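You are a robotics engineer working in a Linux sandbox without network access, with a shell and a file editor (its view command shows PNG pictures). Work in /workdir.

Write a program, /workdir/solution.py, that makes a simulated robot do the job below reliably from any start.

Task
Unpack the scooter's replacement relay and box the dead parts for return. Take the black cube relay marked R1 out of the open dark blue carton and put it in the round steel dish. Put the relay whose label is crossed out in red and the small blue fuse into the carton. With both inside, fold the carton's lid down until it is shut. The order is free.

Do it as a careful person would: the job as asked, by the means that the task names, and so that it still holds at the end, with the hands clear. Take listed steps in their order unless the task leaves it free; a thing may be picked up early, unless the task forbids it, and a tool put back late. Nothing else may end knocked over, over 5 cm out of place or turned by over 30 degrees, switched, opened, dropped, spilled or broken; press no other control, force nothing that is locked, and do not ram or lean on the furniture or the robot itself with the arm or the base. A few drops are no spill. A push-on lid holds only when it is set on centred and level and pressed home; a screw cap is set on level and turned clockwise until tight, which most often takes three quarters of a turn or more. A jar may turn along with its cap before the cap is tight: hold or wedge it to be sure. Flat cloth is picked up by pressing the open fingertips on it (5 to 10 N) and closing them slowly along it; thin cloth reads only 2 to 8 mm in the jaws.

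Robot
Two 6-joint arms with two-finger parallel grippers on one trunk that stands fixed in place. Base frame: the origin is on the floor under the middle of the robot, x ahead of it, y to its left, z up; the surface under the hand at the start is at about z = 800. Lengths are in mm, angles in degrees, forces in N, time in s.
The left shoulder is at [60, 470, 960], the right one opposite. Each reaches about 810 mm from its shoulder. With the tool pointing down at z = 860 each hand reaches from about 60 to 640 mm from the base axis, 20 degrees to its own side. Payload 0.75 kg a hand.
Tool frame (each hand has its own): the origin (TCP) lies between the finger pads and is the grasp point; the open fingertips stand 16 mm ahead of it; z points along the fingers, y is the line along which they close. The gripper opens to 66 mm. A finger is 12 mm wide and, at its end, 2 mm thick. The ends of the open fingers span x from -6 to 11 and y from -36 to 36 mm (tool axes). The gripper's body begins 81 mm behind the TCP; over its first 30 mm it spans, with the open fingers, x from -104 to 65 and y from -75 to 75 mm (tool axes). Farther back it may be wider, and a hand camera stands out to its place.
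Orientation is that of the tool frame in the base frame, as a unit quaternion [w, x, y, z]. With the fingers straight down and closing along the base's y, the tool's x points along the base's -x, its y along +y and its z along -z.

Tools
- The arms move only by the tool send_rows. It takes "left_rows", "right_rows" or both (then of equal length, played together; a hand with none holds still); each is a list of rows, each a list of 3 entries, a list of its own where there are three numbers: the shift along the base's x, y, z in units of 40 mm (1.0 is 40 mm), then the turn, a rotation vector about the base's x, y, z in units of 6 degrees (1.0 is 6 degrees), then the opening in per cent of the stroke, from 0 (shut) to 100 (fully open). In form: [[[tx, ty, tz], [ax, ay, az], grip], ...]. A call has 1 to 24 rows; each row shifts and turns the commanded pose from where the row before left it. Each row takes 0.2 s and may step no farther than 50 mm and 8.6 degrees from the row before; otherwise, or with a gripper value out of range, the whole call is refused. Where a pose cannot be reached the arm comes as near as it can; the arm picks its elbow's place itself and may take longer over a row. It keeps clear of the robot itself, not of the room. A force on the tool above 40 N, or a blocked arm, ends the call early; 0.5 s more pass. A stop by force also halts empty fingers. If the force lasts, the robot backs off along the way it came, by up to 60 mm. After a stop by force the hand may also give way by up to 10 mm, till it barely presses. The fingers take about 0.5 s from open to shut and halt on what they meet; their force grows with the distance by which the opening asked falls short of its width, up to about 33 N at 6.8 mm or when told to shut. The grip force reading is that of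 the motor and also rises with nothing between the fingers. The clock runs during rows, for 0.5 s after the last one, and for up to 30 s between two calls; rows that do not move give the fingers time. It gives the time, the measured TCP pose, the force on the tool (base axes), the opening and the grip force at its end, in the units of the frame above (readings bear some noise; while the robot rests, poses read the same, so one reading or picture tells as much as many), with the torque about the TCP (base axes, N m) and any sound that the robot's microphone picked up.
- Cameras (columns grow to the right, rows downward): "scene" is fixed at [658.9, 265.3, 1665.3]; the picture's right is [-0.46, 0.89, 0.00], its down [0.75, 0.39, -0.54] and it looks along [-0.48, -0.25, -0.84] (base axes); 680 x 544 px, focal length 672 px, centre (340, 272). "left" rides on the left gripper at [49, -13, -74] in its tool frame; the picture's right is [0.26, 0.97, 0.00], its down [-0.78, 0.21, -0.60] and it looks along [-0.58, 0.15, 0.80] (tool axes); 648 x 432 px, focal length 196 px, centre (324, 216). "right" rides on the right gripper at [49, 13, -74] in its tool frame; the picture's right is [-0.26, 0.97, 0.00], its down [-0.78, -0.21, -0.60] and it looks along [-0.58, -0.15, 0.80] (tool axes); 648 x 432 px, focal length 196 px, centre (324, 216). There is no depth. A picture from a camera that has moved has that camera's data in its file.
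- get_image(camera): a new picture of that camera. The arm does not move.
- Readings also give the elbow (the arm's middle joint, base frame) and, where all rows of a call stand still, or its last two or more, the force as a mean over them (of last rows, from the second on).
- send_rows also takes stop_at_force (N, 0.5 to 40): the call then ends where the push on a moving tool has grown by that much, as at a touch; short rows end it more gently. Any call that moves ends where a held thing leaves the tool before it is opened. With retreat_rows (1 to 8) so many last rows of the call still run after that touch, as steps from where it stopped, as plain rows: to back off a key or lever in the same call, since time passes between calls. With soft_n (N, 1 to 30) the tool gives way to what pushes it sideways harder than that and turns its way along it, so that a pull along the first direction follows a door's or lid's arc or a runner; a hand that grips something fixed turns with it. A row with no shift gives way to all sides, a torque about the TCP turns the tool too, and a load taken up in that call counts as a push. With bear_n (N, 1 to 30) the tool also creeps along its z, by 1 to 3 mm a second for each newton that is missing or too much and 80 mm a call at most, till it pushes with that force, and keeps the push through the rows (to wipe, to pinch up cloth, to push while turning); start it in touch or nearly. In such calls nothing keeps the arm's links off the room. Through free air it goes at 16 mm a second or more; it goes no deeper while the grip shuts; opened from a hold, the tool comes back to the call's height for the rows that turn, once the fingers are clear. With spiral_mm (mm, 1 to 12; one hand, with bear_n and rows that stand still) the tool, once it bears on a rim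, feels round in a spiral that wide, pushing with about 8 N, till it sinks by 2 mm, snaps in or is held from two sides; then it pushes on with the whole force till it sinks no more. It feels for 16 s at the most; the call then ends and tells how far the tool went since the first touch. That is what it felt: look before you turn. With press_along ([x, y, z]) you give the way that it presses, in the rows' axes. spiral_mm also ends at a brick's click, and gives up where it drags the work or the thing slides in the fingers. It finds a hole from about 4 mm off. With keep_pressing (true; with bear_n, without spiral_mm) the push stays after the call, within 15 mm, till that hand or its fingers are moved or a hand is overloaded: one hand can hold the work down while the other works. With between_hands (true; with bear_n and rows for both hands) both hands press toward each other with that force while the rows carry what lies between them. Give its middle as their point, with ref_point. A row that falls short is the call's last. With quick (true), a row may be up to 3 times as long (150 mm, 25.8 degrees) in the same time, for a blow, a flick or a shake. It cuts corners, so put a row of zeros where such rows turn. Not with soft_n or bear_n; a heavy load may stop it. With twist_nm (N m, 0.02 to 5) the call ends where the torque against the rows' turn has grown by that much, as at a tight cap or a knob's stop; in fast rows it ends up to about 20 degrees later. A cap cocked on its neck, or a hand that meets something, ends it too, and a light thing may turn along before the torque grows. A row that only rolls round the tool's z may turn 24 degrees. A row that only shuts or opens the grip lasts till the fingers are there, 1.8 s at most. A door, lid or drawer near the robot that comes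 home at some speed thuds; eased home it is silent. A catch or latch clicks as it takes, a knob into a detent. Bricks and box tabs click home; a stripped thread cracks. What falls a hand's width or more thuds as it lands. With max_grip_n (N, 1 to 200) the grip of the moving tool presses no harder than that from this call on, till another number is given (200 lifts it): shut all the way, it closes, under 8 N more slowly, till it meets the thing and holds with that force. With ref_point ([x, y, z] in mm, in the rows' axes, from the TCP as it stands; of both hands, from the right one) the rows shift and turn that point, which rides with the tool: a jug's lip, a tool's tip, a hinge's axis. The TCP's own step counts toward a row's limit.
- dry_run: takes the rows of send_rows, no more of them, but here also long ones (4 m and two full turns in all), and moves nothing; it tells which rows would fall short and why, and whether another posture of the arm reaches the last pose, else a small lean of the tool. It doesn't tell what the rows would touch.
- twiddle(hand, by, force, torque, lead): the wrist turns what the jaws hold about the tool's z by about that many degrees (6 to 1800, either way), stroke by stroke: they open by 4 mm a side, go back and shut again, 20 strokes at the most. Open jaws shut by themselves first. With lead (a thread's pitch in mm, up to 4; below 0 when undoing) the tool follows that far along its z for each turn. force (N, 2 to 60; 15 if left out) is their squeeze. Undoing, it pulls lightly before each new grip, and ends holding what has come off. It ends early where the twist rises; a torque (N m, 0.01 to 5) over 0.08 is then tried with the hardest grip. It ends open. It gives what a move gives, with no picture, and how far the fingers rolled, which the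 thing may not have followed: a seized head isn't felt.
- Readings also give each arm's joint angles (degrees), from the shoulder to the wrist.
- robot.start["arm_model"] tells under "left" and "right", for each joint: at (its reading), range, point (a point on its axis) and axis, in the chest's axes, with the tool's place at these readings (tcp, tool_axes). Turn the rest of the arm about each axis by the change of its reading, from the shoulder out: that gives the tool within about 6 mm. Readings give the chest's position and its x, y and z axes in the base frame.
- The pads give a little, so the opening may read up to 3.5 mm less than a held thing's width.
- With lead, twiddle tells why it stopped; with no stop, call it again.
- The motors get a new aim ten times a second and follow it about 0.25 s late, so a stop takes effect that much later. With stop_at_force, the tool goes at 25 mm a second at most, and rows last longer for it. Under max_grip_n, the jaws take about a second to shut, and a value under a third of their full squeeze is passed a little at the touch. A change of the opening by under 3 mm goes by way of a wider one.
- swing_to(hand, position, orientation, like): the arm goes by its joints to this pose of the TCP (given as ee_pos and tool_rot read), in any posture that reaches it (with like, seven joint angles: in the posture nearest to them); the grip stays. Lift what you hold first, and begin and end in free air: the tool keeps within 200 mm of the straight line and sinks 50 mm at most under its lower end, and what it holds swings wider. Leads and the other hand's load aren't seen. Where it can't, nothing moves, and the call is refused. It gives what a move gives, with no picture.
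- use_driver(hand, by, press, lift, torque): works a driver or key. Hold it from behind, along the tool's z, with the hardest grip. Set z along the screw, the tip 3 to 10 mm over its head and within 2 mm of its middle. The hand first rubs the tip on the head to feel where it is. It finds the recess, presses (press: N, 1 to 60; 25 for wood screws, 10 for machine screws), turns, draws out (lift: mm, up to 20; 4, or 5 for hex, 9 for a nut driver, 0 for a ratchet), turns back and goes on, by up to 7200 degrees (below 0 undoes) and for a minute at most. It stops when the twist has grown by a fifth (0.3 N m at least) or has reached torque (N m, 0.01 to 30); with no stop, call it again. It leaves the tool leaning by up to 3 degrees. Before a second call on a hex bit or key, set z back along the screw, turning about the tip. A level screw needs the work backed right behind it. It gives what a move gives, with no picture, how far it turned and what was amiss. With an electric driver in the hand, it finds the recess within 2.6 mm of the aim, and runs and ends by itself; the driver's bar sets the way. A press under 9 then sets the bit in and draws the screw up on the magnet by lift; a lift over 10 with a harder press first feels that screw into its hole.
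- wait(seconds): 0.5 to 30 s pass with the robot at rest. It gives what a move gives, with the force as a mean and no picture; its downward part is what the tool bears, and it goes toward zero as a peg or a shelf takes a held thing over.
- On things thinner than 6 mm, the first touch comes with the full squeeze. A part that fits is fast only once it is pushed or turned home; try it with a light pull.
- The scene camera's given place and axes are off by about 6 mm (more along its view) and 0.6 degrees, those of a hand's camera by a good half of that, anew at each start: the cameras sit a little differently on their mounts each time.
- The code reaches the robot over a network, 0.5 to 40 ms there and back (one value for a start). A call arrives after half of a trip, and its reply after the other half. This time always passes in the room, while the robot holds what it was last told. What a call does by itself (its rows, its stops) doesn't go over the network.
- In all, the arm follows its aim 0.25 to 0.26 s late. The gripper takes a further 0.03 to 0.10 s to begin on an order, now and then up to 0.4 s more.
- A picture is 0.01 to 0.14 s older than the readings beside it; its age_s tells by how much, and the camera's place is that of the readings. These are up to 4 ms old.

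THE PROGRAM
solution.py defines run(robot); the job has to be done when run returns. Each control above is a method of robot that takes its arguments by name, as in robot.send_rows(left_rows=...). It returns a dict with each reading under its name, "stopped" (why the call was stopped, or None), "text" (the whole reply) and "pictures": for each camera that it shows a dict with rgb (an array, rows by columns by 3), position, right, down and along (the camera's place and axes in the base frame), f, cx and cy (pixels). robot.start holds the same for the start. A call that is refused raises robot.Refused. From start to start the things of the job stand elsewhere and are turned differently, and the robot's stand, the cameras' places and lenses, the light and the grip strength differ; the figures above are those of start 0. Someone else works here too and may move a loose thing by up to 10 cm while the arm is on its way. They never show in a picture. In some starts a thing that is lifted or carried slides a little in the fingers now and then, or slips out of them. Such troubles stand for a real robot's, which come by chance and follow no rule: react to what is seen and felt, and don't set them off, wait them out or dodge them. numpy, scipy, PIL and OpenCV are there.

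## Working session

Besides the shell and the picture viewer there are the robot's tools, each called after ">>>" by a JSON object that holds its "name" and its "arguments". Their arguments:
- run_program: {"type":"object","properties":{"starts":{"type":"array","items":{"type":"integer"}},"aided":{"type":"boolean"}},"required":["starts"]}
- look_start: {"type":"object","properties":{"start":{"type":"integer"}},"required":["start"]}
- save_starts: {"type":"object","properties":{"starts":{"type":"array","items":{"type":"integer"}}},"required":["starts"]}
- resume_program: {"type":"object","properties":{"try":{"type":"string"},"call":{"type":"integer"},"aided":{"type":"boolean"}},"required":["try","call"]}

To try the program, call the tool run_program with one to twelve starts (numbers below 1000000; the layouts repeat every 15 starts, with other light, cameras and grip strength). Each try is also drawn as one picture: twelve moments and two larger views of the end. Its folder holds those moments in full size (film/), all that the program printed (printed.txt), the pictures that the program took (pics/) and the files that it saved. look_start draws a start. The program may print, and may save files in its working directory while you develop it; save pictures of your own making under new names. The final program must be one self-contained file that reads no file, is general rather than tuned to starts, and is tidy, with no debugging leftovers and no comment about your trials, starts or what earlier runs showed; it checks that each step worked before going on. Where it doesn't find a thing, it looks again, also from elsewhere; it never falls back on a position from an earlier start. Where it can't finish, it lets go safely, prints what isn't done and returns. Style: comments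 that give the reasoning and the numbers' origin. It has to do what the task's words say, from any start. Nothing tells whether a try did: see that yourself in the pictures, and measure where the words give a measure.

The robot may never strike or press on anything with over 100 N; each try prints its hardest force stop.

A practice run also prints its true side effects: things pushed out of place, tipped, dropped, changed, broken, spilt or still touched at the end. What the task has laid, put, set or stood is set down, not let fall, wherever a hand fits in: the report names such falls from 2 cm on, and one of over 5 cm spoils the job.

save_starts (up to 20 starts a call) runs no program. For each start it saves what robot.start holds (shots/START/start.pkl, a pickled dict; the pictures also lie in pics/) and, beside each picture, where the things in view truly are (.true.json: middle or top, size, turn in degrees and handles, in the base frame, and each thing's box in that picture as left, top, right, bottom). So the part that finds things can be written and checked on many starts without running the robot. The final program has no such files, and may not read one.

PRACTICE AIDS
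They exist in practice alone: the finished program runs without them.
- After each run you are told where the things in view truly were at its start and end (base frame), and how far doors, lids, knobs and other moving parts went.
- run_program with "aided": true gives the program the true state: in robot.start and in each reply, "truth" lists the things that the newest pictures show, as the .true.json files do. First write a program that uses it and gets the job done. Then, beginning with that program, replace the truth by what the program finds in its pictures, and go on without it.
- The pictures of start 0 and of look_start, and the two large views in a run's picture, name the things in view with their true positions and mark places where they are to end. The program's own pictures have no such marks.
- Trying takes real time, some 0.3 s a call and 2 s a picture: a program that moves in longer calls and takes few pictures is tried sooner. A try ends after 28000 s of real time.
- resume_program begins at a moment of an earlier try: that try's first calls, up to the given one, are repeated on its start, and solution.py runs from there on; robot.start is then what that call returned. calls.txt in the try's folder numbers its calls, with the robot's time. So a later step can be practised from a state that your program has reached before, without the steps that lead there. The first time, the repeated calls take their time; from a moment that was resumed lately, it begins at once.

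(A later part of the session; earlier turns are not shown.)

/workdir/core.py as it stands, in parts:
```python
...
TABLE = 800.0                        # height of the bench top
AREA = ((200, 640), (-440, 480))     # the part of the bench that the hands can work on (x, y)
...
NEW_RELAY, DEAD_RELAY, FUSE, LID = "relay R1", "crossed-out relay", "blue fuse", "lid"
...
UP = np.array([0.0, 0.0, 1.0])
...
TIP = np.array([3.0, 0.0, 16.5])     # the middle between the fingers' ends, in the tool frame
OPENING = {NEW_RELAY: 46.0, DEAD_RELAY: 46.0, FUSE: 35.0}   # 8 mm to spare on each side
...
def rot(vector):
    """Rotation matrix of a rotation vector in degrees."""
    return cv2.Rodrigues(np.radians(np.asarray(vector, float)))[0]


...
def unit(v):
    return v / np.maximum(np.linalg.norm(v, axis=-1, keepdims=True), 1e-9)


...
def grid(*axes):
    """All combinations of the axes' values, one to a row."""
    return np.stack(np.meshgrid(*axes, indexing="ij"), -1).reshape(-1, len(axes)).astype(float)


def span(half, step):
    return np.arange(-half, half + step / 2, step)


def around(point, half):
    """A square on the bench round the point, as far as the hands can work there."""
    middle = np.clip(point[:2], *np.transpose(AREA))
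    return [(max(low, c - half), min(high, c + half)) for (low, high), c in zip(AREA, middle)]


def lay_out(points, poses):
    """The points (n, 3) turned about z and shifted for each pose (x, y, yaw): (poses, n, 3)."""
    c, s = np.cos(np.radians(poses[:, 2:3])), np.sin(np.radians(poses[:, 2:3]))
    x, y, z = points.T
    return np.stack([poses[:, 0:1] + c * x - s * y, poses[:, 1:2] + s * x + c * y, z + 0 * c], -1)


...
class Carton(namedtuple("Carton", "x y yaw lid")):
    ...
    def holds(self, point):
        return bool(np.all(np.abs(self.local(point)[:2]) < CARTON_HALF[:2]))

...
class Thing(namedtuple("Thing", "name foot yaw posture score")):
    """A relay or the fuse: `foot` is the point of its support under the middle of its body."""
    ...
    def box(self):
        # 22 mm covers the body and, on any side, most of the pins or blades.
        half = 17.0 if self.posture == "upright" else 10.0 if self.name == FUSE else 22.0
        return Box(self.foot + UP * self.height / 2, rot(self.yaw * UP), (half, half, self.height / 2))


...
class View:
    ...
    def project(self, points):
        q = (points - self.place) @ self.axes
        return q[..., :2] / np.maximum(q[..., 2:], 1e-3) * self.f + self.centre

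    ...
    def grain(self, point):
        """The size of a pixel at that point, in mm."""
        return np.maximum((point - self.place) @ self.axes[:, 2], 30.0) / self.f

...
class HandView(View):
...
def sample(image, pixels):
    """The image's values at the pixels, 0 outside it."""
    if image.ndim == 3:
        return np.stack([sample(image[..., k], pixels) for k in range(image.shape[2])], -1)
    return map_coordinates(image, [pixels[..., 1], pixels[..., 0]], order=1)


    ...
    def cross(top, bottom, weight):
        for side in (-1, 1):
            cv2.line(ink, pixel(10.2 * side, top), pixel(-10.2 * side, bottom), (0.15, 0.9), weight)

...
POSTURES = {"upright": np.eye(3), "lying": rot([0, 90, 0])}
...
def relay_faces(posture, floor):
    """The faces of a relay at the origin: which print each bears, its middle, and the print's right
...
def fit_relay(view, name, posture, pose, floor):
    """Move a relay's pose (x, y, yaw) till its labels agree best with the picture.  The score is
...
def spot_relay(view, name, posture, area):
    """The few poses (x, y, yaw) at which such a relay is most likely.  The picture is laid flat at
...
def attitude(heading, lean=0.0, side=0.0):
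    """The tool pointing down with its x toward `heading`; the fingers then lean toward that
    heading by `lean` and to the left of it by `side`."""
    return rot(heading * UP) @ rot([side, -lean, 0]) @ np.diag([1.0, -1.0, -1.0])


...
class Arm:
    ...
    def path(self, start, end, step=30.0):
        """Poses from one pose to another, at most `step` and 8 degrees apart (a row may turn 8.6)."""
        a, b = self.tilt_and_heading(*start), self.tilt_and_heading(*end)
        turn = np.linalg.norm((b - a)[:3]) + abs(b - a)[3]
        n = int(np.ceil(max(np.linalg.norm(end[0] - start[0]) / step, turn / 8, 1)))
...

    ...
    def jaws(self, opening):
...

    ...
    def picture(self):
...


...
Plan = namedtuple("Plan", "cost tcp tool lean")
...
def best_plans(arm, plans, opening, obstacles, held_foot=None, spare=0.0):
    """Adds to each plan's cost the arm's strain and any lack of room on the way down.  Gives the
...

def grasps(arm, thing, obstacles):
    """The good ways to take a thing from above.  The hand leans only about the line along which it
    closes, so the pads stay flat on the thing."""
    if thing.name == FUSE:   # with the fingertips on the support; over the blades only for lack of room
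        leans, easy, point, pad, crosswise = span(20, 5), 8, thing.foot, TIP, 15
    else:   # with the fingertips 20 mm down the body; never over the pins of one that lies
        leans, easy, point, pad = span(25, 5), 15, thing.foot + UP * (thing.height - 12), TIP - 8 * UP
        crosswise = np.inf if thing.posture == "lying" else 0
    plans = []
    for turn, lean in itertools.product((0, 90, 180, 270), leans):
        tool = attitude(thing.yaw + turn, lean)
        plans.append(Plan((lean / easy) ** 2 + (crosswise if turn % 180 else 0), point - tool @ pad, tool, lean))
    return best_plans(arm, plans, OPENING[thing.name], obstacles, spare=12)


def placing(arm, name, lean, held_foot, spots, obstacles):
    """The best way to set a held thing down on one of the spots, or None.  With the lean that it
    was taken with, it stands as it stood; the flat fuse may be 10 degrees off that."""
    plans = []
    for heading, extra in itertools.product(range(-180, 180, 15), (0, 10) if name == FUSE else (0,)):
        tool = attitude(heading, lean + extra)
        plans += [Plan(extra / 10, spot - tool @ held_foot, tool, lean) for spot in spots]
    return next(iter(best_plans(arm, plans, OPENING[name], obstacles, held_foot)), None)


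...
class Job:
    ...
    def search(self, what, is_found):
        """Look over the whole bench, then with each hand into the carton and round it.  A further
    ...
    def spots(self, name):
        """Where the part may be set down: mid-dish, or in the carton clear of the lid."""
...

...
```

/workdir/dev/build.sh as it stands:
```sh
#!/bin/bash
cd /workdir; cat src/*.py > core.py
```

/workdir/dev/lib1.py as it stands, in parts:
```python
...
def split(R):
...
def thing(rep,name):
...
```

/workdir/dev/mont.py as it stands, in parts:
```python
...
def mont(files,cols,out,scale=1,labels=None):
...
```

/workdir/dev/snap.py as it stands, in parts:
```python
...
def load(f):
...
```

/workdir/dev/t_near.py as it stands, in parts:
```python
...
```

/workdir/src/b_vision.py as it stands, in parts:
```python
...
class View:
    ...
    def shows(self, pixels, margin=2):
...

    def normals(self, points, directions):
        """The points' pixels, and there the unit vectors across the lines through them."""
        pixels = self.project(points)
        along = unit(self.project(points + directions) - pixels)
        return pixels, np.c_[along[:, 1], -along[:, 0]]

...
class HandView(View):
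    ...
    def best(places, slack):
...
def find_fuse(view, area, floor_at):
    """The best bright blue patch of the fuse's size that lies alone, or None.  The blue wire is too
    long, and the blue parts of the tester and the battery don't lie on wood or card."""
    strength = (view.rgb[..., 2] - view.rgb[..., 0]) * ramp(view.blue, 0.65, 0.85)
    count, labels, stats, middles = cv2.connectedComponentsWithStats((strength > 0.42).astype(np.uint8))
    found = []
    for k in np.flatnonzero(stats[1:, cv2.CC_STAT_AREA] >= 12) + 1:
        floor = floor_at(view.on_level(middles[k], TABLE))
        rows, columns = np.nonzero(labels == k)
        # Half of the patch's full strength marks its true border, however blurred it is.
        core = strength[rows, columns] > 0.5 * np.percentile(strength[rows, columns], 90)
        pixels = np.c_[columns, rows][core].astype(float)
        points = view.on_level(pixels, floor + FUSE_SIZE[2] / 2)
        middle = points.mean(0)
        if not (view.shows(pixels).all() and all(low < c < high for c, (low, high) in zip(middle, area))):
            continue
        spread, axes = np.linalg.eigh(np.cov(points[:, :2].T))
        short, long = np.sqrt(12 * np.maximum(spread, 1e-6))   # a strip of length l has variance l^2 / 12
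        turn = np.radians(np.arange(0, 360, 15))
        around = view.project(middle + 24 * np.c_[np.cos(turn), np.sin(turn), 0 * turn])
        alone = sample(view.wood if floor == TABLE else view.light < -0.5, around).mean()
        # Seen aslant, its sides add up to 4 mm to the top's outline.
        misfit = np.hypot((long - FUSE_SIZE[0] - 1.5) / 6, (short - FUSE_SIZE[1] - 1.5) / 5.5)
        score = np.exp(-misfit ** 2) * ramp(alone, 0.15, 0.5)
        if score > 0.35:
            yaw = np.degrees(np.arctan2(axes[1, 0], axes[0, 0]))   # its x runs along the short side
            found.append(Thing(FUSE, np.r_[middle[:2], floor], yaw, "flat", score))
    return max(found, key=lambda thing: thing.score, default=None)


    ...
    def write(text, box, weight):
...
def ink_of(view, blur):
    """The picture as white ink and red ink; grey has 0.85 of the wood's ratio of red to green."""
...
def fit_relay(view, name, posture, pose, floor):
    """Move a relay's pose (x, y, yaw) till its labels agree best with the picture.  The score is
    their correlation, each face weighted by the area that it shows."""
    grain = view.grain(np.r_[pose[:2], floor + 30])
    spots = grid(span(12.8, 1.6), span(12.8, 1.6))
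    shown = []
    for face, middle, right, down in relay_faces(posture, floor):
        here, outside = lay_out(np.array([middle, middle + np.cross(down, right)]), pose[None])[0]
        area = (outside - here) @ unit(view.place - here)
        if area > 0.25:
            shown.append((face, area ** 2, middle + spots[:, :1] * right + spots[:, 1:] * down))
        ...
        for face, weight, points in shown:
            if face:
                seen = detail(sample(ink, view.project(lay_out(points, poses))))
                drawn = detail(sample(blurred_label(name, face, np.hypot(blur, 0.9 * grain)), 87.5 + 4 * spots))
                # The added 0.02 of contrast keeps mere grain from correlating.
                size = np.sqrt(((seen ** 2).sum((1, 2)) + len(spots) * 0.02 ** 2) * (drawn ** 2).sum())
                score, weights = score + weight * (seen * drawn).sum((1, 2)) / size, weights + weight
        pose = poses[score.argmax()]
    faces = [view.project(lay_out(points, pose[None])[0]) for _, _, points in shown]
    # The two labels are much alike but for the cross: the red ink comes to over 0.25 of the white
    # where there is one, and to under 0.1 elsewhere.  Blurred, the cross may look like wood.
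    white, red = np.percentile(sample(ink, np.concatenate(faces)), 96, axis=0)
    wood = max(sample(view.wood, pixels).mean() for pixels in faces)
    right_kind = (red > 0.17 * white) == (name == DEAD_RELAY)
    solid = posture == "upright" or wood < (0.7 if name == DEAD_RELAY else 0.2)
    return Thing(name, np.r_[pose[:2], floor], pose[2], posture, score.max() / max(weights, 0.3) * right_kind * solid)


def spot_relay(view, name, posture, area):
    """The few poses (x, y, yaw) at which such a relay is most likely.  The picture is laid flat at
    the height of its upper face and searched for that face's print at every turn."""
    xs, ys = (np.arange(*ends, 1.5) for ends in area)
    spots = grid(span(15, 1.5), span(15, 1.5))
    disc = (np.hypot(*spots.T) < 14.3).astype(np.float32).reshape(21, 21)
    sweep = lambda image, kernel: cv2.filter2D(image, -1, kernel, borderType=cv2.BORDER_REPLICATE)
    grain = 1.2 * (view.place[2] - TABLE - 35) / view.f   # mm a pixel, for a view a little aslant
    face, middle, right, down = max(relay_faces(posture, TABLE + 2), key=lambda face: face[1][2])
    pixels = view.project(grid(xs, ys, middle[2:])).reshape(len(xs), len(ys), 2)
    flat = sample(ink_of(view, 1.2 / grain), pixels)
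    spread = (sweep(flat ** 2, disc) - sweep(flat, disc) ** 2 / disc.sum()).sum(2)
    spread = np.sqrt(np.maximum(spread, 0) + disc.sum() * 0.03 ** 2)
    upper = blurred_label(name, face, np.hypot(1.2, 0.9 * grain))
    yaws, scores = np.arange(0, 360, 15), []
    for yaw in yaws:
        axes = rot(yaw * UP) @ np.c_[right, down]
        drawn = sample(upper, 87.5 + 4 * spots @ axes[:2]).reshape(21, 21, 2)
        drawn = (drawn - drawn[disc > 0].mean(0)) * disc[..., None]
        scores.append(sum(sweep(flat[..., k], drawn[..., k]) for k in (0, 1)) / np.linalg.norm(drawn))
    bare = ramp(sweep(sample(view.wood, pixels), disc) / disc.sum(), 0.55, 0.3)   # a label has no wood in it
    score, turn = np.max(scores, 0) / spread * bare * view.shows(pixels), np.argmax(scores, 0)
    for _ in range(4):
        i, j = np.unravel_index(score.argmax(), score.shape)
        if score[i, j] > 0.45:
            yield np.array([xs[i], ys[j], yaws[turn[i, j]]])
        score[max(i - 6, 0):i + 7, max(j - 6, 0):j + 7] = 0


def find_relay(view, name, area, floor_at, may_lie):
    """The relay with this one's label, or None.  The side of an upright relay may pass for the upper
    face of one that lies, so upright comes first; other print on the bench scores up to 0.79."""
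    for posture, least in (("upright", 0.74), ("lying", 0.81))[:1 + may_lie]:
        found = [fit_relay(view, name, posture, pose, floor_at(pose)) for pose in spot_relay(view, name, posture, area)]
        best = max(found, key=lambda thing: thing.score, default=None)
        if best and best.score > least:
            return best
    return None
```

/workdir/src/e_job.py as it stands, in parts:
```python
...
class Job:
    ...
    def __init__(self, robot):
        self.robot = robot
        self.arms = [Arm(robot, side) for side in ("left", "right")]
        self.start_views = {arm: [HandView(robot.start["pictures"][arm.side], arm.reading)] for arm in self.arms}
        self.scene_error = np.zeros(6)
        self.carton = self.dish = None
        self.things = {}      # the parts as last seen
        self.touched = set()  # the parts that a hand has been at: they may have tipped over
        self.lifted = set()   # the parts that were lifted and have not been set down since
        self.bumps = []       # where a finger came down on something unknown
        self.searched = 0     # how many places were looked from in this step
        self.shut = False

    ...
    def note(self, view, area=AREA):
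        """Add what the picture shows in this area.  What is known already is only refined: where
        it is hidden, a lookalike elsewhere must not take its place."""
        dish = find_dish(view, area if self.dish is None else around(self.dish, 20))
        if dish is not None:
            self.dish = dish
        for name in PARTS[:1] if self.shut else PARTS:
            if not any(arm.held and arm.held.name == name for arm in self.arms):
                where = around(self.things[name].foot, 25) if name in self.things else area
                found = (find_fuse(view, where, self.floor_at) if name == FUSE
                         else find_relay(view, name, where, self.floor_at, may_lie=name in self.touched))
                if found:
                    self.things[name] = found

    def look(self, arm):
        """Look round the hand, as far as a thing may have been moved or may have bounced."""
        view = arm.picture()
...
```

View /workdir/dev/m1.png

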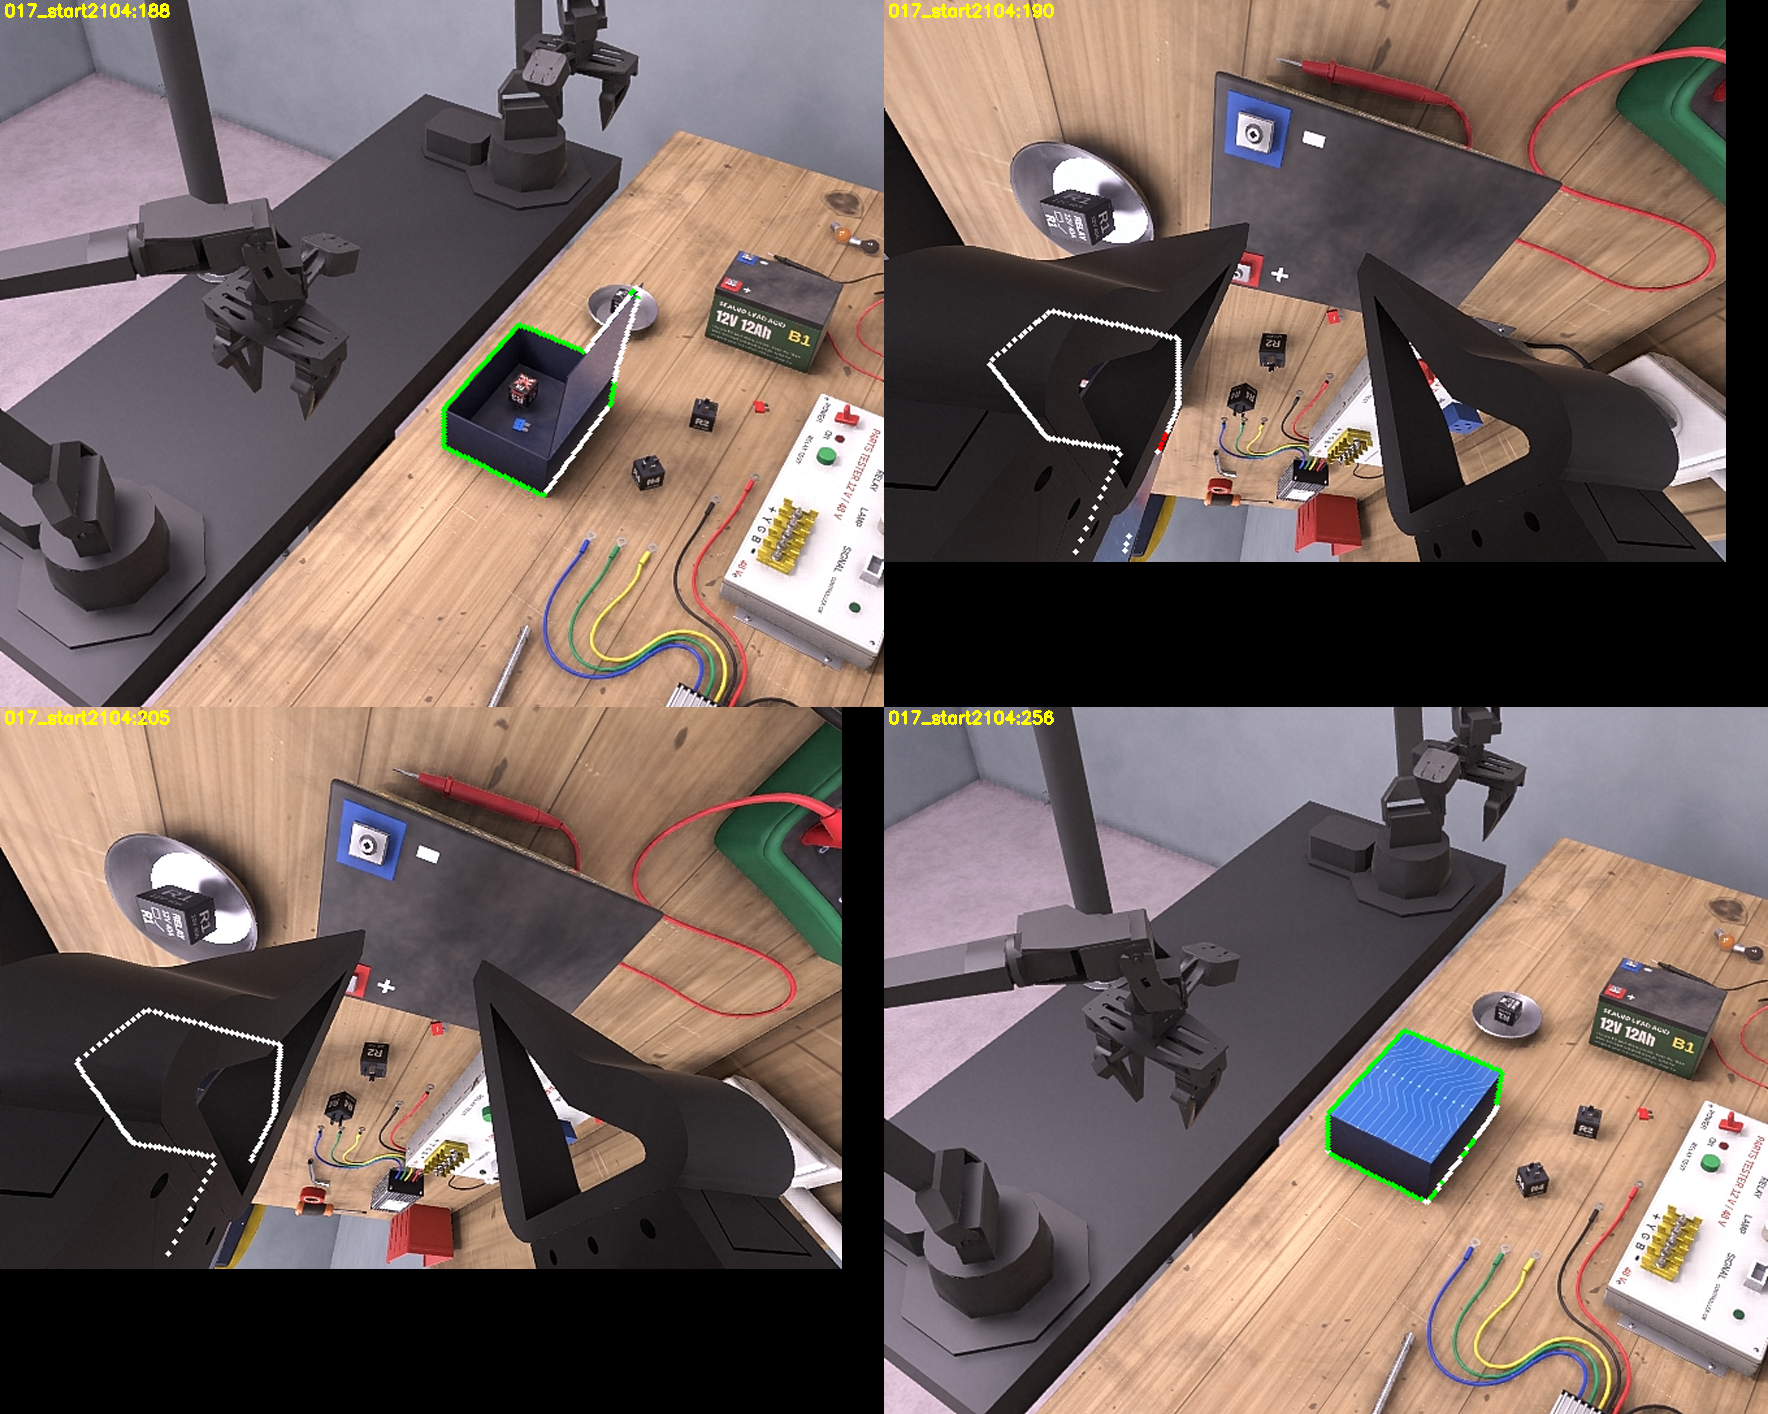

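```bash
cd /workdir/dev && cat t_rel.py t_rel3.py t_drop.py; cat > moved.py <<'E'
import sys,re,glob,numpy as np
for f in sorted(sum((glob.glob(f'/workdir/runs/{a}*/log.txt') for a in sys.argv[1:]),[])):
    last={};out=[]
    for l in open(f):
        if l.strip().startswith('seen'):
            for k,v in re.findall(r'(relay R|blue fu|crossed|dish |carton )\[([^\]]*)\]',l):
                p=np.array(v.split(),float)[:2]
                if k in last and np.linalg.norm(p-last[k])>22: out.append(f'{k[:5]}{np.linalg.norm(p-last[k]):.0f}')
                last[k]=p
    w=[float(m.group(1)) for l in open(f) if ('put' in l and 'set_down/jaws' not in l and 'rise' not in l) for m in [re.search(r' w([\d.]+) ',l)] if m]
    print(f.split('/')[-2],out,sorted(set(np.round(w).astype(int).tolist())))
E
python moved.py 017
```

```text
from snap import *
from multiprocessing import Pool
import core,re
def truth(v,run):
    """relays on a support: id, centre (shifted into the view's frame), tilt"""
    T=v.d['truth'] or [];c0=[t for t in T if t['name']=='controller carton' and 'centre' in t]
    out=[]
    for t in T:
        if t['name'] in('relay','crossed-out relay'):
            c=np.array(t['centre']);n='R3' if t['name'][0]=='c' else 'RX' if t['tilt']>170 and c[0]>500 else 'R1'
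            out.append((n,c,t['tilt']))
    return out
def one(f):
    v=load(f)
    if v.carton is None or 'calibrate' in v.d['where'] or not v.d['truth']: return []
    dish=v.d['dish'];fl=lambda p:TABLE+(4 if v.carton.holds(np.r_[p[:2],800]) else 3 if dish is not None and np.linalg.norm(p[:2]-dish[:2])<39 else 0)
    area=AREA if v.cam=='scene' else around(v.tcp,170);T=truth(v,f);R=[]
    for name,id_,rival in ((NEW_RELAY,'R1',DEAD_RELAY),(DEAD_RELAY,'R3',NEW_RELAY)):
        for post in POSTURES:
            for pose in spot_relay(v,name,post,area):
                t=fit_relay(v,name,post,pose,fl(pose))
                if t.score[0]<0.6: continue
                r=fit_relay(v,rival,post,np.r_[t.foot[:2],t.yaw],t.foot[2]).score[0]
                px=v.project(t.foot+UP*20);near=min(T,key=lambda x:np.linalg.norm(v.project(x[1])-px),default=None)
                what='none'
                if near and np.linalg.norm(v.project(near[1])-px)*v.grain(near[1])<38:
                    what=near[0]+('held' if near[1][2]>835 else 'up' if near[2]<30 else 'lie' if near[2]<150 else 'inv')
                ok=what==id_+('up' if post=='upright' else 'lie') and np.linalg.norm(near[1][:2]-t.foot[:2])<20
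                R.append(dict(f=f.split('/')[-2]+':'+f.split('_')[-2],cam=v.cam,where=v.d['where'],id=id_,post=post,s=t.score[0],wood=t.score[1],pale=t.score[2],grain=t.score[3],rival=r,what=what,ok=ok,foot=t.foot,yaw=t.yaw))
    return R
if __name__=='__main__':
    fs=sorted(f for p in sys.argv[1:] for f in glob.glob(f'/workdir/runs/{p}/snap_*'));print(len(fs))
    R=sum(Pool(2).map(one,fs),[]);pickle.dump(R,open('rel.pkl','wb'))
from snap import *
from multiprocessing import Pool
np.set_printoptions(precision=2)
R=[r for r in pickle.load(open('rel.pkl','rb')) if r['s']>.72 and 'held' not in r['what']]
def feat(g):
    v=load(g[0]['f']);out=[]
    for r in g:
        pose=np.r_[r['foot'][:2],r['yaw']];spots=grid(span(11.2,1.6),span(11.2,1.6));ink=ink_of(v,0.6/r['grain']);S=[];W=[]
        for face,m,ri,do in relay_faces(r['post'],r['foot'][2]):
            here,o=lay_out(np.array([m,m+np.cross(do,ri)]),pose[None])[0];a=(o-here)@unit(v.place-here)
            if a>.25:
                px=v.project(lay_out(m+spots[:,:1]*ri+spots[:,1:]*do,pose[None])[0])
                if face:S.append((a,sample(ink,px)))
                W.append((sample(v.wood,px)*(sample(v.light,px)>-9)).mean() if face is None else 0)
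        s=max(S,key=lambda x:x[0])[1];r['red']=np.percentile(s[:,1],95)/np.percentile(s[:,0],95);r['wood2']=max(W);out.append(r)
    return out
G={}
for r in R:G.setdefault(r['f'],[]).append(r)
R=sum(Pool(2).map(feat,list(G.values())),[])
for post in('upright','lying'):
    for w in('R1up','R3up','R1lie','R3lie','RXinv','none'):
        for id_ in('R1','R3'):
            g=[r for r in R if r['post']==post and r['what']==w and r['id']==id_]
            if g: print(post,id_,'on',w,len(g),'red',np.percentile([r['red'] for r in g],[0,10,50,90,100]),'wood2',np.percentile([r['wood2'] for r in g],[0,10,50,90,100]),'s',np.percentile([r['s'] for r in g],[50,90,100]))
pickle.dump(R,open('rel3.pkl','wb'))
from snap import *
def relays(v):
    out=[]
    for t in v.d['truth'] or []:
        if t['name'] in('relay','crossed-out relay'):
            c=np.array(t['centre']);out.append((t['name'],c,t['tilt'],t['yaw'],t))
    return out
if __name__=='__main__':
    ims=[];lab=[]
    for run in sys.argv[1:]:
        for f in sorted(glob.glob(f'/workdir/runs/{run}/snap_*')):
            v=load(f)
            for n,c,tilt,yaw,t in relays(v):
                if 60<tilt<120 and c[2]<830:
                    p=v.project(c);r=int(32/v.grain(c))
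                    if not v.shows(p,8): continue
                    im=cv2.getRectSubPix(v.bgr,(2*r,2*r),tuple(map(float,p)));ims.append(cv2.resize(im,(128,128),interpolation=cv2.INTER_CUBIC));lab.append(f"{run[-2:]}:{f.split('_')[-2]}{v.cam[0]}")
    print(len(ims));k=max(1,len(ims)//60+1);mont(ims[::k],10,'m1.png',1.0,lab[::k])
017_start104 ['relay171', 'blue 157', 'cross262'] [18, 28, 30]
017_start2100 ['relay218', 'blue 157', 'cross145'] [18, 28]
017_start2101 ['relay276', 'blue 163', 'cross287'] [18, 28, 30]
017_start2103 ['relay267', 'blue 169', 'cross264'] [18, 28]
017_start2104 ['relay262', 'blue 172', 'cross284', 'relay192', 'relay196', 'relay196', 'relay197', 'relay197', 'relay196'] [18, 28, 30]
017_start2106 ['relay207', 'blue 166', 'cross311'] [18, 28]
017_start22 ['relay241', 'blue 157', 'cross197'] [18, 28]
017_start734 ['relay173', 'blue 152', 'cross266'] [18, 28, 30]
```

```bash
cd /workdir/dev && cat > t_rel.py <<'E'
from snap import *
from multiprocessing import Pool
import core,re
def truth(v):
    out=[]
    for t in v.d['truth'] or []:
        if t['name'] in('relay','crossed-out relay'):
            c=np.array(t['centre']);n='R3' if t['name'][0]=='c' else 'RX' if t['tilt']>170 and c[0]>500 else 'R1'
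            out.append((n,c,t['tilt']))
    return out
def feats(v,t):
    pose=np.r_[t.foot[:2],t.yaw];spots=grid(span(11.2,1.6),span(11.2,1.6));P=[];W=[]
    for face,m,ri,do in relay_faces(t.posture,t.foot[2]):
        here,o=lay_out(np.array([m,m+np.cross(do,ri)]),pose[None])[0];a=(o-here)@unit(v.place-here)
        if a>.25: P.append(sample(v.rgb,v.project(lay_out(m+spots[:,:1]*ri+spots[:,1:]*do,pose[None])[0])));W.append(a)
    gb=[np.log(max(p[:,1].mean(),1e-3)/max(p[:,2].mean(),1e-3)) for p in P]
    return dict(gb=np.average(gb,weights=np.square(W)),gbmax=max(gb))
def one(f):
    v=load(f)
    if v.carton is None or 'calibrate' in v.d['where']: return []
    dish=v.d['dish'];fl=lambda p:TABLE+(4 if v.carton.holds(np.r_[p[:2],800]) else 3 if dish is not None and np.linalg.norm(p[:2]-dish[:2])<39 else 0)
    area=AREA if v.cam=='scene' else around(v.tcp,170);T=truth(v);R=[]
    for name,id_ in ((NEW_RELAY,'R1'),(DEAD_RELAY,'R3')):
        for post in POSTURES:
            for pose in spot_relay(v,name,post,area):
                t=fit_relay(v,name,post,pose,fl(pose))
                if t.score<0.62: continue
                px=v.project(t.foot+UP*20);near=min(T,key=lambda x:np.linalg.norm(v.project(x[1])-px),default=None)
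                what='none' if v.d['truth'] else '?'
                if near and np.linalg.norm(v.project(near[1])-px)*v.grain(near[1])<38:
                    what=near[0]+('held' if near[1][2]>835 else 'up' if near[2]<30 else 'lie' if near[2]<150 else 'inv')
                R.append(dict(f=f.split('/')[-2]+':'+f.split('_')[-2],cam=v.cam,where=v.d['where'],id=id_,post=post,s=t.score,grain=v.grain(t.foot),what=what,foot=t.foot,yaw=t.yaw,**feats(v,t)))
    return R
if __name__=='__main__':
    fs=sorted(f for p in sys.argv[1:] for f in glob.glob(f'/workdir/runs/{p}/snap_*'));print(len(fs))
    R=sum(Pool(2).map(one,fs),[]);pickle.dump(R,open('rel.pkl','wb'))
E
cat > t_rel2.py <<'E'
import pickle,numpy as np
np.set_printoptions(precision=2,suppress=True,linewidth=200)
R=[r for r in pickle.load(open('rel.pkl','rb')) if r['s']>.7]
for post in('upright','lying'):
    for id_ in('R1','R3'):
        for w in sorted({r['what'] for r in R}):
            g=[r for r in R if r['post']==post and r['what']==w and r['id']==id_]
            if g: print(post,id_,'on',w,len(g),'s',np.percentile([r['s'] for r in g],[10,50,90,100]),'gb',np.percentile([r['gb'] for r in g],[0,10,50,90,100]),'gbmax',np.percentile([r['gbmax'] for r in g],[0,10,50,90,100]))
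E
time OMP_NUM_THREADS=1 python t_rel.py '01[2-7]*' && python t_rel2.py
```

```text
912
upright R1 on ? 63 s [0.76 0.86 0.91 0.92] gb [-0.31 -0.28 -0.25 -0.23 -0.2 ] gbmax [-0.28 -0.27 -0.25 -0.23 -0.2 ]
upright R1 on R1up 143 s [0.76 0.88 0.92 0.93] gb [-0.31 -0.28 -0.26 -0.23 -0.15] gbmax [-0.29 -0.27 -0.25 -0.2  -0.09]
upright R3 on ? 68 s [0.77 0.85 0.93 0.95] gb [-0.29 -0.27 -0.23 -0.2  -0.17] gbmax [-0.26 -0.25 -0.22 -0.11 -0.09]
upright R3 on R3held 4 s [0.76 0.82 0.82 0.82] gb [-0.23 -0.23 -0.23 -0.22 -0.22] gbmax [-0.23 -0.23 -0.22 -0.17 -0.15]
upright R3 on R3up 165 s [0.8  0.89 0.94 0.96] gb [-0.28 -0.26 -0.23 -0.19 -0.17] gbmax [-0.27 -0.25 -0.22 -0.13 -0.1 ]
lying R1 on ? 70 s [0.71 0.75 0.81 0.82] gb [-0.53 -0.44 -0.24 -0.14  0.17] gbmax [-0.53 -0.42 -0.2  -0.09  0.24]
lying R1 on R1held 16 s [0.71 0.73 0.76 0.79] gb [-0.28 -0.28 -0.27 -0.27 -0.26] gbmax [-0.28 -0.28 -0.27 -0.24 -0.23]
lying R1 on R1lie 61 s [0.72 0.89 0.9  0.92] gb [-0.37 -0.31 -0.27 -0.24 -0.23] gbmax [-0.36 -0.28 -0.26 -0.22 -0.14]
lying R1 on R1up 26 s [0.7  0.71 0.89 0.89] gb [-0.44 -0.43 -0.3  -0.26 -0.25] gbmax [-0.32 -0.32 -0.28 -0.26 -0.24]
lying R1 on R3held 3 s [0.71 0.72 0.74 0.74] gb [-0.47 -0.41 -0.18 -0.16 -0.15] gbmax [-0.47 -0.4  -0.16 -0.15 -0.15]
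lying R1 on R3up 1 s [0.71 0.71 0.71 0.71] gb [-0.6 -0.6 -0.6 -0.6 -0.6] gbmax [-0.47 -0.47 -0.47 -0.47 -0.47]
lying R1 on none 95 s [0.71 0.75 0.77 0.79] gb [-0.62 -0.49 -0.17 -0.14  0.17] gbmax [-0.58 -0.47 -0.12 -0.08  0.25]
lying R3 on ? 11 s [0.74 0.74 0.85 0.85] gb [-0.42 -0.42 -0.39 -0.39 -0.38] gbmax [-0.32 -0.32 -0.29 -0.29 -0.28]
lying R3 on R3lie 29 s [0.83 0.9  0.92 0.94] gb [-0.27 -0.25 -0.24 -0.21 -0.2 ] gbmax [-0.26 -0.24 -0.21 -0.11 -0.08]
lying R3 on R3up 8 s [0.83 0.85 0.85 0.85] gb [-0.42 -0.41 -0.41 -0.41 -0.41] gbmax [-0.34 -0.33 -0.32 -0.32 -0.32]
real	8m24.183s
user	14m55.514s
sys	0m11.066s
```

```bash
cd /workdir/dev && cat > t_rel4.py <<'E'
from snap import *
R=[r for r in pickle.load(open('rel.pkl','rb')) if r['s']>.73 and r['post']=='lying' and 'lie' not in r['what'] and abs(r['gb']+.25)<.125]
R.sort(key=lambda r:-r['s']);ims=[];lab=[];seen=set()
for r in R:
    key=(r['f'].split(':')[0],r['cam'],tuple((r['foot'][:2]/25).round()))
    if key in seen: continue
    seen.add(key);v=load(r['f']);c=r['foot']+UP*20;p=v.project(c);k=int(40/v.grain(c))
    ims.append(cv2.resize(cv2.getRectSubPix(v.bgr,(2*k,2*k),tuple(map(float,p))),(160,160),interpolation=cv2.INTER_CUBIC));lab.append(f"{r['id']} {r['s']:.2f} {r['gb']:.2f}")
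    if len(ims)==40:break
print(len(R));mont(ims,10,'m1.png',1.0,lab)
E
python t_rel4.py
```

```text
114
```

View /workdir/dev/m1.png

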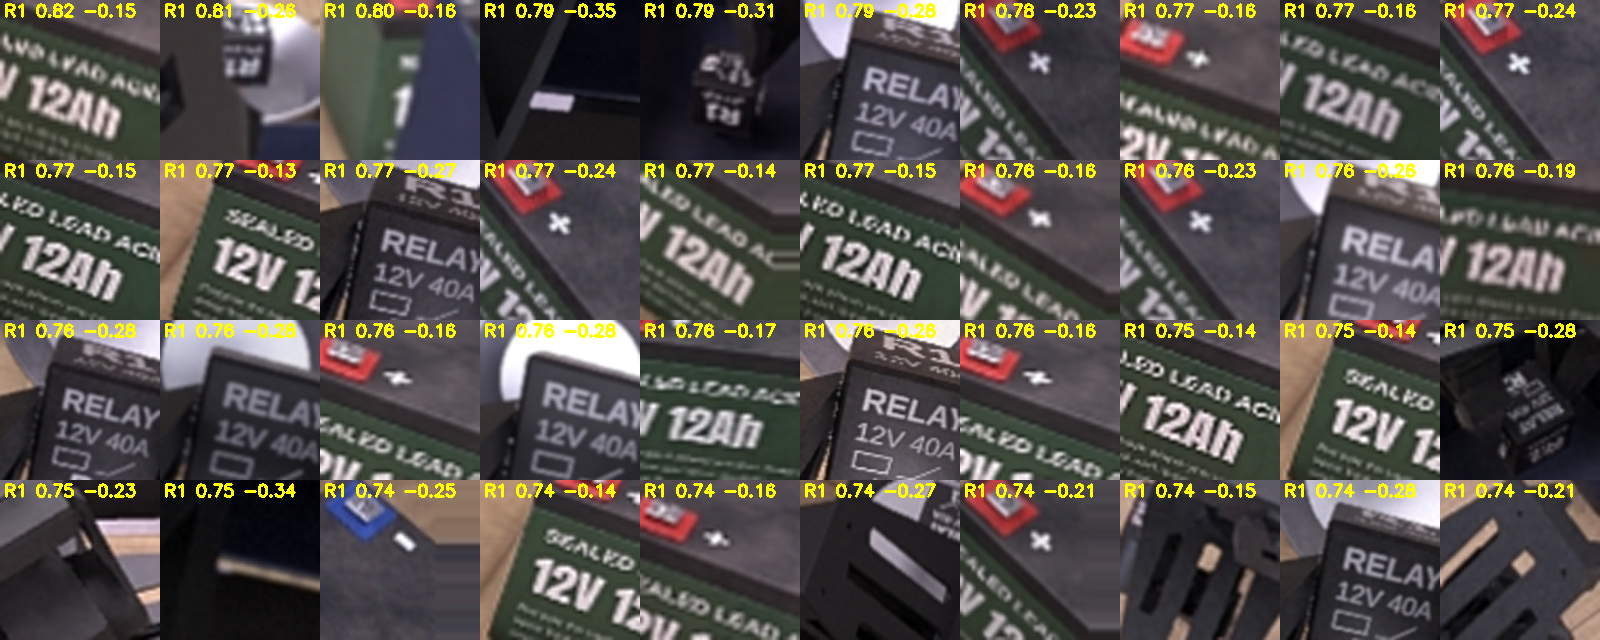

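```bash
cd /workdir/dev && cat > t_rel5.py <<'E'
from snap import *
from multiprocessing import Pool
np.set_printoptions(precision=2)
R=[r for r in pickle.load(open('rel.pkl','rb')) if r['s']>.72 and r['foot'][2]==800]
def feat(g):
    v=load(g[0]['f'])
    for r in g:
        c=r['foot']+UP*15;t=np.radians(np.arange(0,360,15))
        for rad in (30,38):
            px=v.project(c+rad*(np.c_[np.cos(t),np.sin(t)]@v.axes[:,:2].T));r[rad]=sample(v.wood,px).mean()
    return g
G={}
for r in R:G.setdefault(r['f'],[]).append(r)
R=sum(Pool(2).map(feat,list(G.values())),[])
for post in('upright','lying'):
    for w in sorted({r['what'] for r in R}):
        for id_ in('R1','R3'):
            g=[r for r in R if r['post']==post and r['what']==w and r['id']==id_]
            if g: print(post,id_,'on',w,len(g),*[f"r{k} {np.percentile([r[k] for r in g],[0,10,50,90,100])}" for k in (30,38)],'s',np.percentile([r['s'] for r in g],[50,90,100]))
for r in R:
    if r['post']=='lying' and 'lie' not in r['what'] and r[30]>.2 and r['s']>.75: print(r['f'],r['cam'],r['what'],r['foot'],round(r['s'],2),round(r['gb'],2),round(r[30],2))
E
OMP_NUM_THREADS=1 python t_rel5.py; cd ../runs; for r in 017*; do echo $r $(grep -m1 -o 'crossed\[[^]]*\]' $r/log.txt) $(grep -m1 -o 'blue fu\[[^]]*\]' $r/log.txt); done
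```

```text
upright R3 on ? 40 r30 [0.51 0.71 1.   1.   1.  ] r38 [0.44 0.71 0.94 1.   1.  ] s [0.88 0.94 0.95]
upright R1 on R1up 17 r30 [0.   0.   0.74 0.75 0.94] r38 [0.   0.   0.69 0.71 0.82] s [0.87 0.9  0.93]
upright R3 on R3held 4 r30 [0.58 0.63 0.74 0.77 0.78] r38 [0.66 0.68 0.71 0.73 0.73] s [0.82 0.82 0.82]
upright R3 on R3up 127 r30 [0.54 0.91 1.   1.   1.  ] r38 [0.47 0.84 0.98 1.   1.  ] s [0.89 0.94 0.96]
lying R1 on ? 42 r30 [0.   0.   0.01 0.24 0.25] r38 [0.   0.   0.   0.34 0.46] s [0.76 0.82 0.82]
lying R1 on R1held 9 r30 [0.   0.   0.05 0.14 0.28] r38 [0.   0.02 0.05 0.11 0.25] s [0.74 0.77 0.79]
lying R1 on R1lie 17 r30 [0.44 0.56 0.58 0.95 0.99] r38 [0.54 0.58 0.61 1.   1.  ] s [0.9  0.9  0.92]
lying R1 on R1up 1 r30 [0. 0. 0. 0. 0.] r38 [0. 0. 0. 0. 0.] s [0.73 0.73 0.73]
lying R1 on R3held 1 r30 [0.09 0.09 0.09 0.09 0.09] r38 [0.05 0.05 0.05 0.05 0.05] s [0.74 0.74 0.74]
lying R3 on R3lie 29 r30 [0.58 0.84 0.96 1.   1.  ] r38 [0.67 0.79 0.91 1.   1.  ] s [0.9  0.92 0.94]
lying R1 on none 70 r30 [0.   0.   0.01 0.24 0.26] r38 [0.   0.   0.   0.33 0.4 ] s [0.75 0.77 0.79]
013_start1012:096 scene none [473.1 394.5 800. ] 0.75 -0.12 0.26
013_start1012:148 scene none [473.1 394.5 800. ] 0.76 -0.12 0.26
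013_start1012:180 scene none [473.1 394.5 800. ] 0.77 -0.13 0.25
017_start104 crossed[ 502.4 -221.9 800. ] blue fu[ 335.9 -177.9 800. ]
017_start2100 crossed[333.1 -86.4 800. ] blue fu[ 290.5 -132.6 800. ]
017_start2101 crossed[ 296.5 -266. 800. ] blue fu[ 294.6 -183.6 800. ]
017_start2103 crossed[ 387.5 -231.4 800. ] blue fu[ 295.7 -179.9 800. ]
017_start2104 crossed[ 443. -222. 800.] blue fu[ 295.5 -177.1 800. ]
017_start2106 crossed[ 352.6 -285.4 800. ] blue fu[ 285.4 -181. 800. ]
017_start22 crossed[ 416. -114.6 800. ] blue fu[ 291.7 -130.8 800. ]
017_start734 crossed[ 507.1 -217. 800. ] blue fu[ 343.5 -175.7 800. ]
```

```bash
cd /workdir && python - <<'E'
import re
p='src/b_vision.py';s=open(p).read()
s=s.replace('''    def normals(self, points, directions):''','''    def ring(self, point, radius):
        """The pixels of a circle round the point that faces the camera."""
        turn = np.radians(np.arange(0, 360, 15))
        return self.project(point + radius * np.c_[np.cos(turn), np.sin(turn)] @ self.axes[:, :2].T)

    def normals(self, points, directions):''')
s=s.replace('''        turn = np.radians(np.arange(0, 360, 15))
        around = view.project(middle + 24 * np.c_[np.cos(turn), np.sin(turn), 0 * turn])
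        alone = sample(view.wood if floor == TABLE else view.light < -0.5, around).mean()
''','''        alone = sample(view.wood if floor == TABLE else view.light < -0.5, view.ring(middle, 22)).mean()
''')
old=s[s.index("    faces = [view.project(lay_out(points, pose[None])[0]) for _, _, points in shown]"):s.index("def spot_relay")]
new='''    thing = Thing(name, np.r_[pose[:2], floor], pose[2], posture, score.max() / max(weights, 0.3))
    faces = [view.project(lay_out(points, pose[None])[0]) for _, _, points in shown]
    return thing if faces and looks_genuine(view, thing, faces) else None


def looks_genuine(view, relay, faces):
    """Tests that a mere likeness of the print doesn't pass; `faces` are the pixels of its faces."""
    # The two labels are much alike but for the cross: the red ink comes to over 0.25 of the white
    # where there is one, and to under 0.1 elsewhere.
    ink = ink_of(view, 0.6 / view.grain(relay.foot))
    white, red = np.percentile(sample(ink, np.concatenate(faces)), 96, axis=0)
    if (red > 0.17 * white) != (relay.name == DEAD_RELAY):
        return False
    if relay.posture == "upright":
        return True
    # The sides' print is so plain that the battery's may pass for it, or a slot in the gripper.  But
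    # a relay has wood round it, and none in it; only the cross, when blurred, may look like wood.
    alone = relay.foot[2] > TABLE or sample(view.wood, view.ring(relay.box().middle, 30)).mean() > 0.33
    return alone and max(sample(view.wood, face).mean() for face in faces) < (0.7 if relay.name == DEAD_RELAY else 0.2)


'''
s=s.replace(old,new)
s=s.replace('''        best = max(found, key=lambda thing: thing.score, default=None)
        if best and best.score > least:''','''        best = max(filter(None, found), key=lambda thing: thing.score, default=None)
        if best and best.score > least:''')
s=s.replace('''    """Move a relay's pose (x, y, yaw) till its labels agree best with the picture.  The score is
    their correlation, each face weighted by the area that it shows."""''','''    """Move a relay's pose (x, y, yaw) till its labels agree best with the picture; None if it is no
    such relay.  The score is the labels' correlation, each face weighted by the area that it shows."""''')
open(p,'w').write(s)
p='src/e_job.py';s=open(p).read()
s=s.replace('''                if found:
                    self.things[name] = found
''','''                if found:
                    self.things[name] = found
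                    if found.posture == "upright":
                        self.touched.discard(name)
''')
s=s.replace("self.touched = set()  # the parts that a hand has been at: they may have tipped over","self.touched = set()  # the parts not seen upright since a hand was at them: they may lie")
open(p,'w').write(s)
E
bash dev/build.sh; cat dev/exp_drop.py
```

```text
# development only: let each part fall once, then photograph it from many places
import sys; sys.path.insert(0,'/workdir/dev')
import harness, numpy as np
from core import *
def run(robot):
    rng=np.random.default_rng(int(abs(robot.start['left_ee_pos'][1])*10))
    drops={n:[str(rng.choice(['pick/rise','put/travel','put/travel']))] for n in PARTS}
    def patch(J):
        class K(J):
            def work(s):
                s.activate(s.arms[0])
                for name in PARTS:
                    s.attempt(s.stow,name,0)
                    if any(a.held for a in s.arms): print('still held');return
                    arm=s.arms[name!=NEW_RELAY];s.activate(arm)
                    s.attempt(arm.rise,TRAVEL_HEIGHT);arm.jaws(46);s.look(arm)
                    s.overview();T=s.robot.truth
                    for pl in ((-30, 25, 160, 55), (-10, 60, 160, 130), (-30, 210, 180, 45), (110, 230, 190, 90)):
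                        s.view_from(arm,*pl,10);s.look(arm);T=T+s.robot.truth
                    key={NEW_RELAY:'relay',DEAD_RELAY:'crossed-out relay',FUSE:'blown fuse'}[name]
                    c=[t for t in T if t['name']==key and not(t['tilt']>170 and np.abs(s.carton.local(t['centre'])[0]-180)<20)]
                    if not c: print('gone',name);continue
                    p=np.array(c[0]['centre']);print(name,p,c[0]['tilt'])
                    arm.opening=OPENING[name]
                    for turn in (50,110):
                        tcp,tool=arm.at_ease(np.r_[p[:2],TRAVEL_HEIGHT],turn,0)
                        if clearance(tcp,tool,46,s.carton.walls())>12 and p[0]>200:
                            s.travel(arm,tcp,tool);s.look(arm)
                            low=np.r_[tcp[:2],p[2]+40]
                            if clearance(np.linspace(tcp,low,4),tool,46,s.carton.walls())>12:
                                arm.move(tcp,tool);arm.lower(low,tool,fine=False);s.look(arm)
        return K
    harness.run(robot,patch,drops)
```

```bash
cd /workdir && python - <<'E'
p='src/d_plan.py';s=open(p).read()
old=s[s.index("def grasps(arm"):s.index("def placing(")]
new='''def grasps(arm, thing, obstacles):
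    """The good ways to take a thing from above.  Leaning about the line along which it closes, the
    hand keeps its pads flat on the thing.  For want of room it may also lean sideways, till a
    finger's outside is upright beside a wall; a relay then rolls into the jaws."""
    if thing.name == FUSE:   # with the fingertips on the support; over the blades only for want of room
        leans, sides, easy, point, pad, crosswise = span(20, 5), [0], 8, thing.foot, TIP, 15
    else:   # with the fingertips 20 mm down the body; never over the pins of one that lies
        leans, sides, easy, point, pad = span(25, 5), span(22, 11), 15, thing.foot + UP * (thing.height - 12), TIP - 8 * UP
        crosswise = np.inf if thing.posture == "lying" else 0
    plans = []
    for turn, lean, side in itertools.product((0, 90, 180, 270), leans, sides):
        tool = attitude(thing.yaw + turn, lean, side)
        cost = (lean / easy) ** 2 + abs(side) + (crosswise if turn % 180 else 0)
        # The lower fingertip sinks by 0.4 mm a degree; half of that is made up for.
        plans.append(Plan(cost, point - tool @ pad + UP * 0.2 * abs(side), tool, lean))
    return best_plans(arm, plans, OPENING[thing.name], obstacles, spare=12)


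'''
s=s.replace(old,new);open(p,'w').write(s)
E
bash dev/build.sh; time OMP_NUM_THREADS=1 python dev/t_near.py; python - <<'E'
import sys;sys.path.insert(0,'/workdir')
from core import *
np.set_printoptions(precision=2,suppress=True)
print(attitude(0,20,22)); print(attitude(0,20,0)@rot([22,0,0]))
E
```

```text
relay R1 lying out [1, 2, 10, 10, 10, 9]
relay R1 lying in [2, 1, 5, 8, 9, 9]
relay R1 lying front [4, 5, 6, 8, 10, 10]
relay R1 lying back [0, 1, 2, 10, 10, 10]
relay R1 upright out [6, 9, 10, 10, 10, 10]
relay R1 upright in [4, 6, 9, 10, 10, 10]
blue fuse flat out [4, 7, 8, 9, 10, 10]
[[ 0.94  0.07  0.33]
 [-0.07 -0.93  0.37]
 [ 0.33 -0.37 -0.87]]
[[ 0.94  0.13  0.32]
 [ 0.   -0.93  0.37]
 [ 0.34 -0.35 -0.87]]
real	1m1.651s
user	1m56.590s
sys	0m0.527s
```

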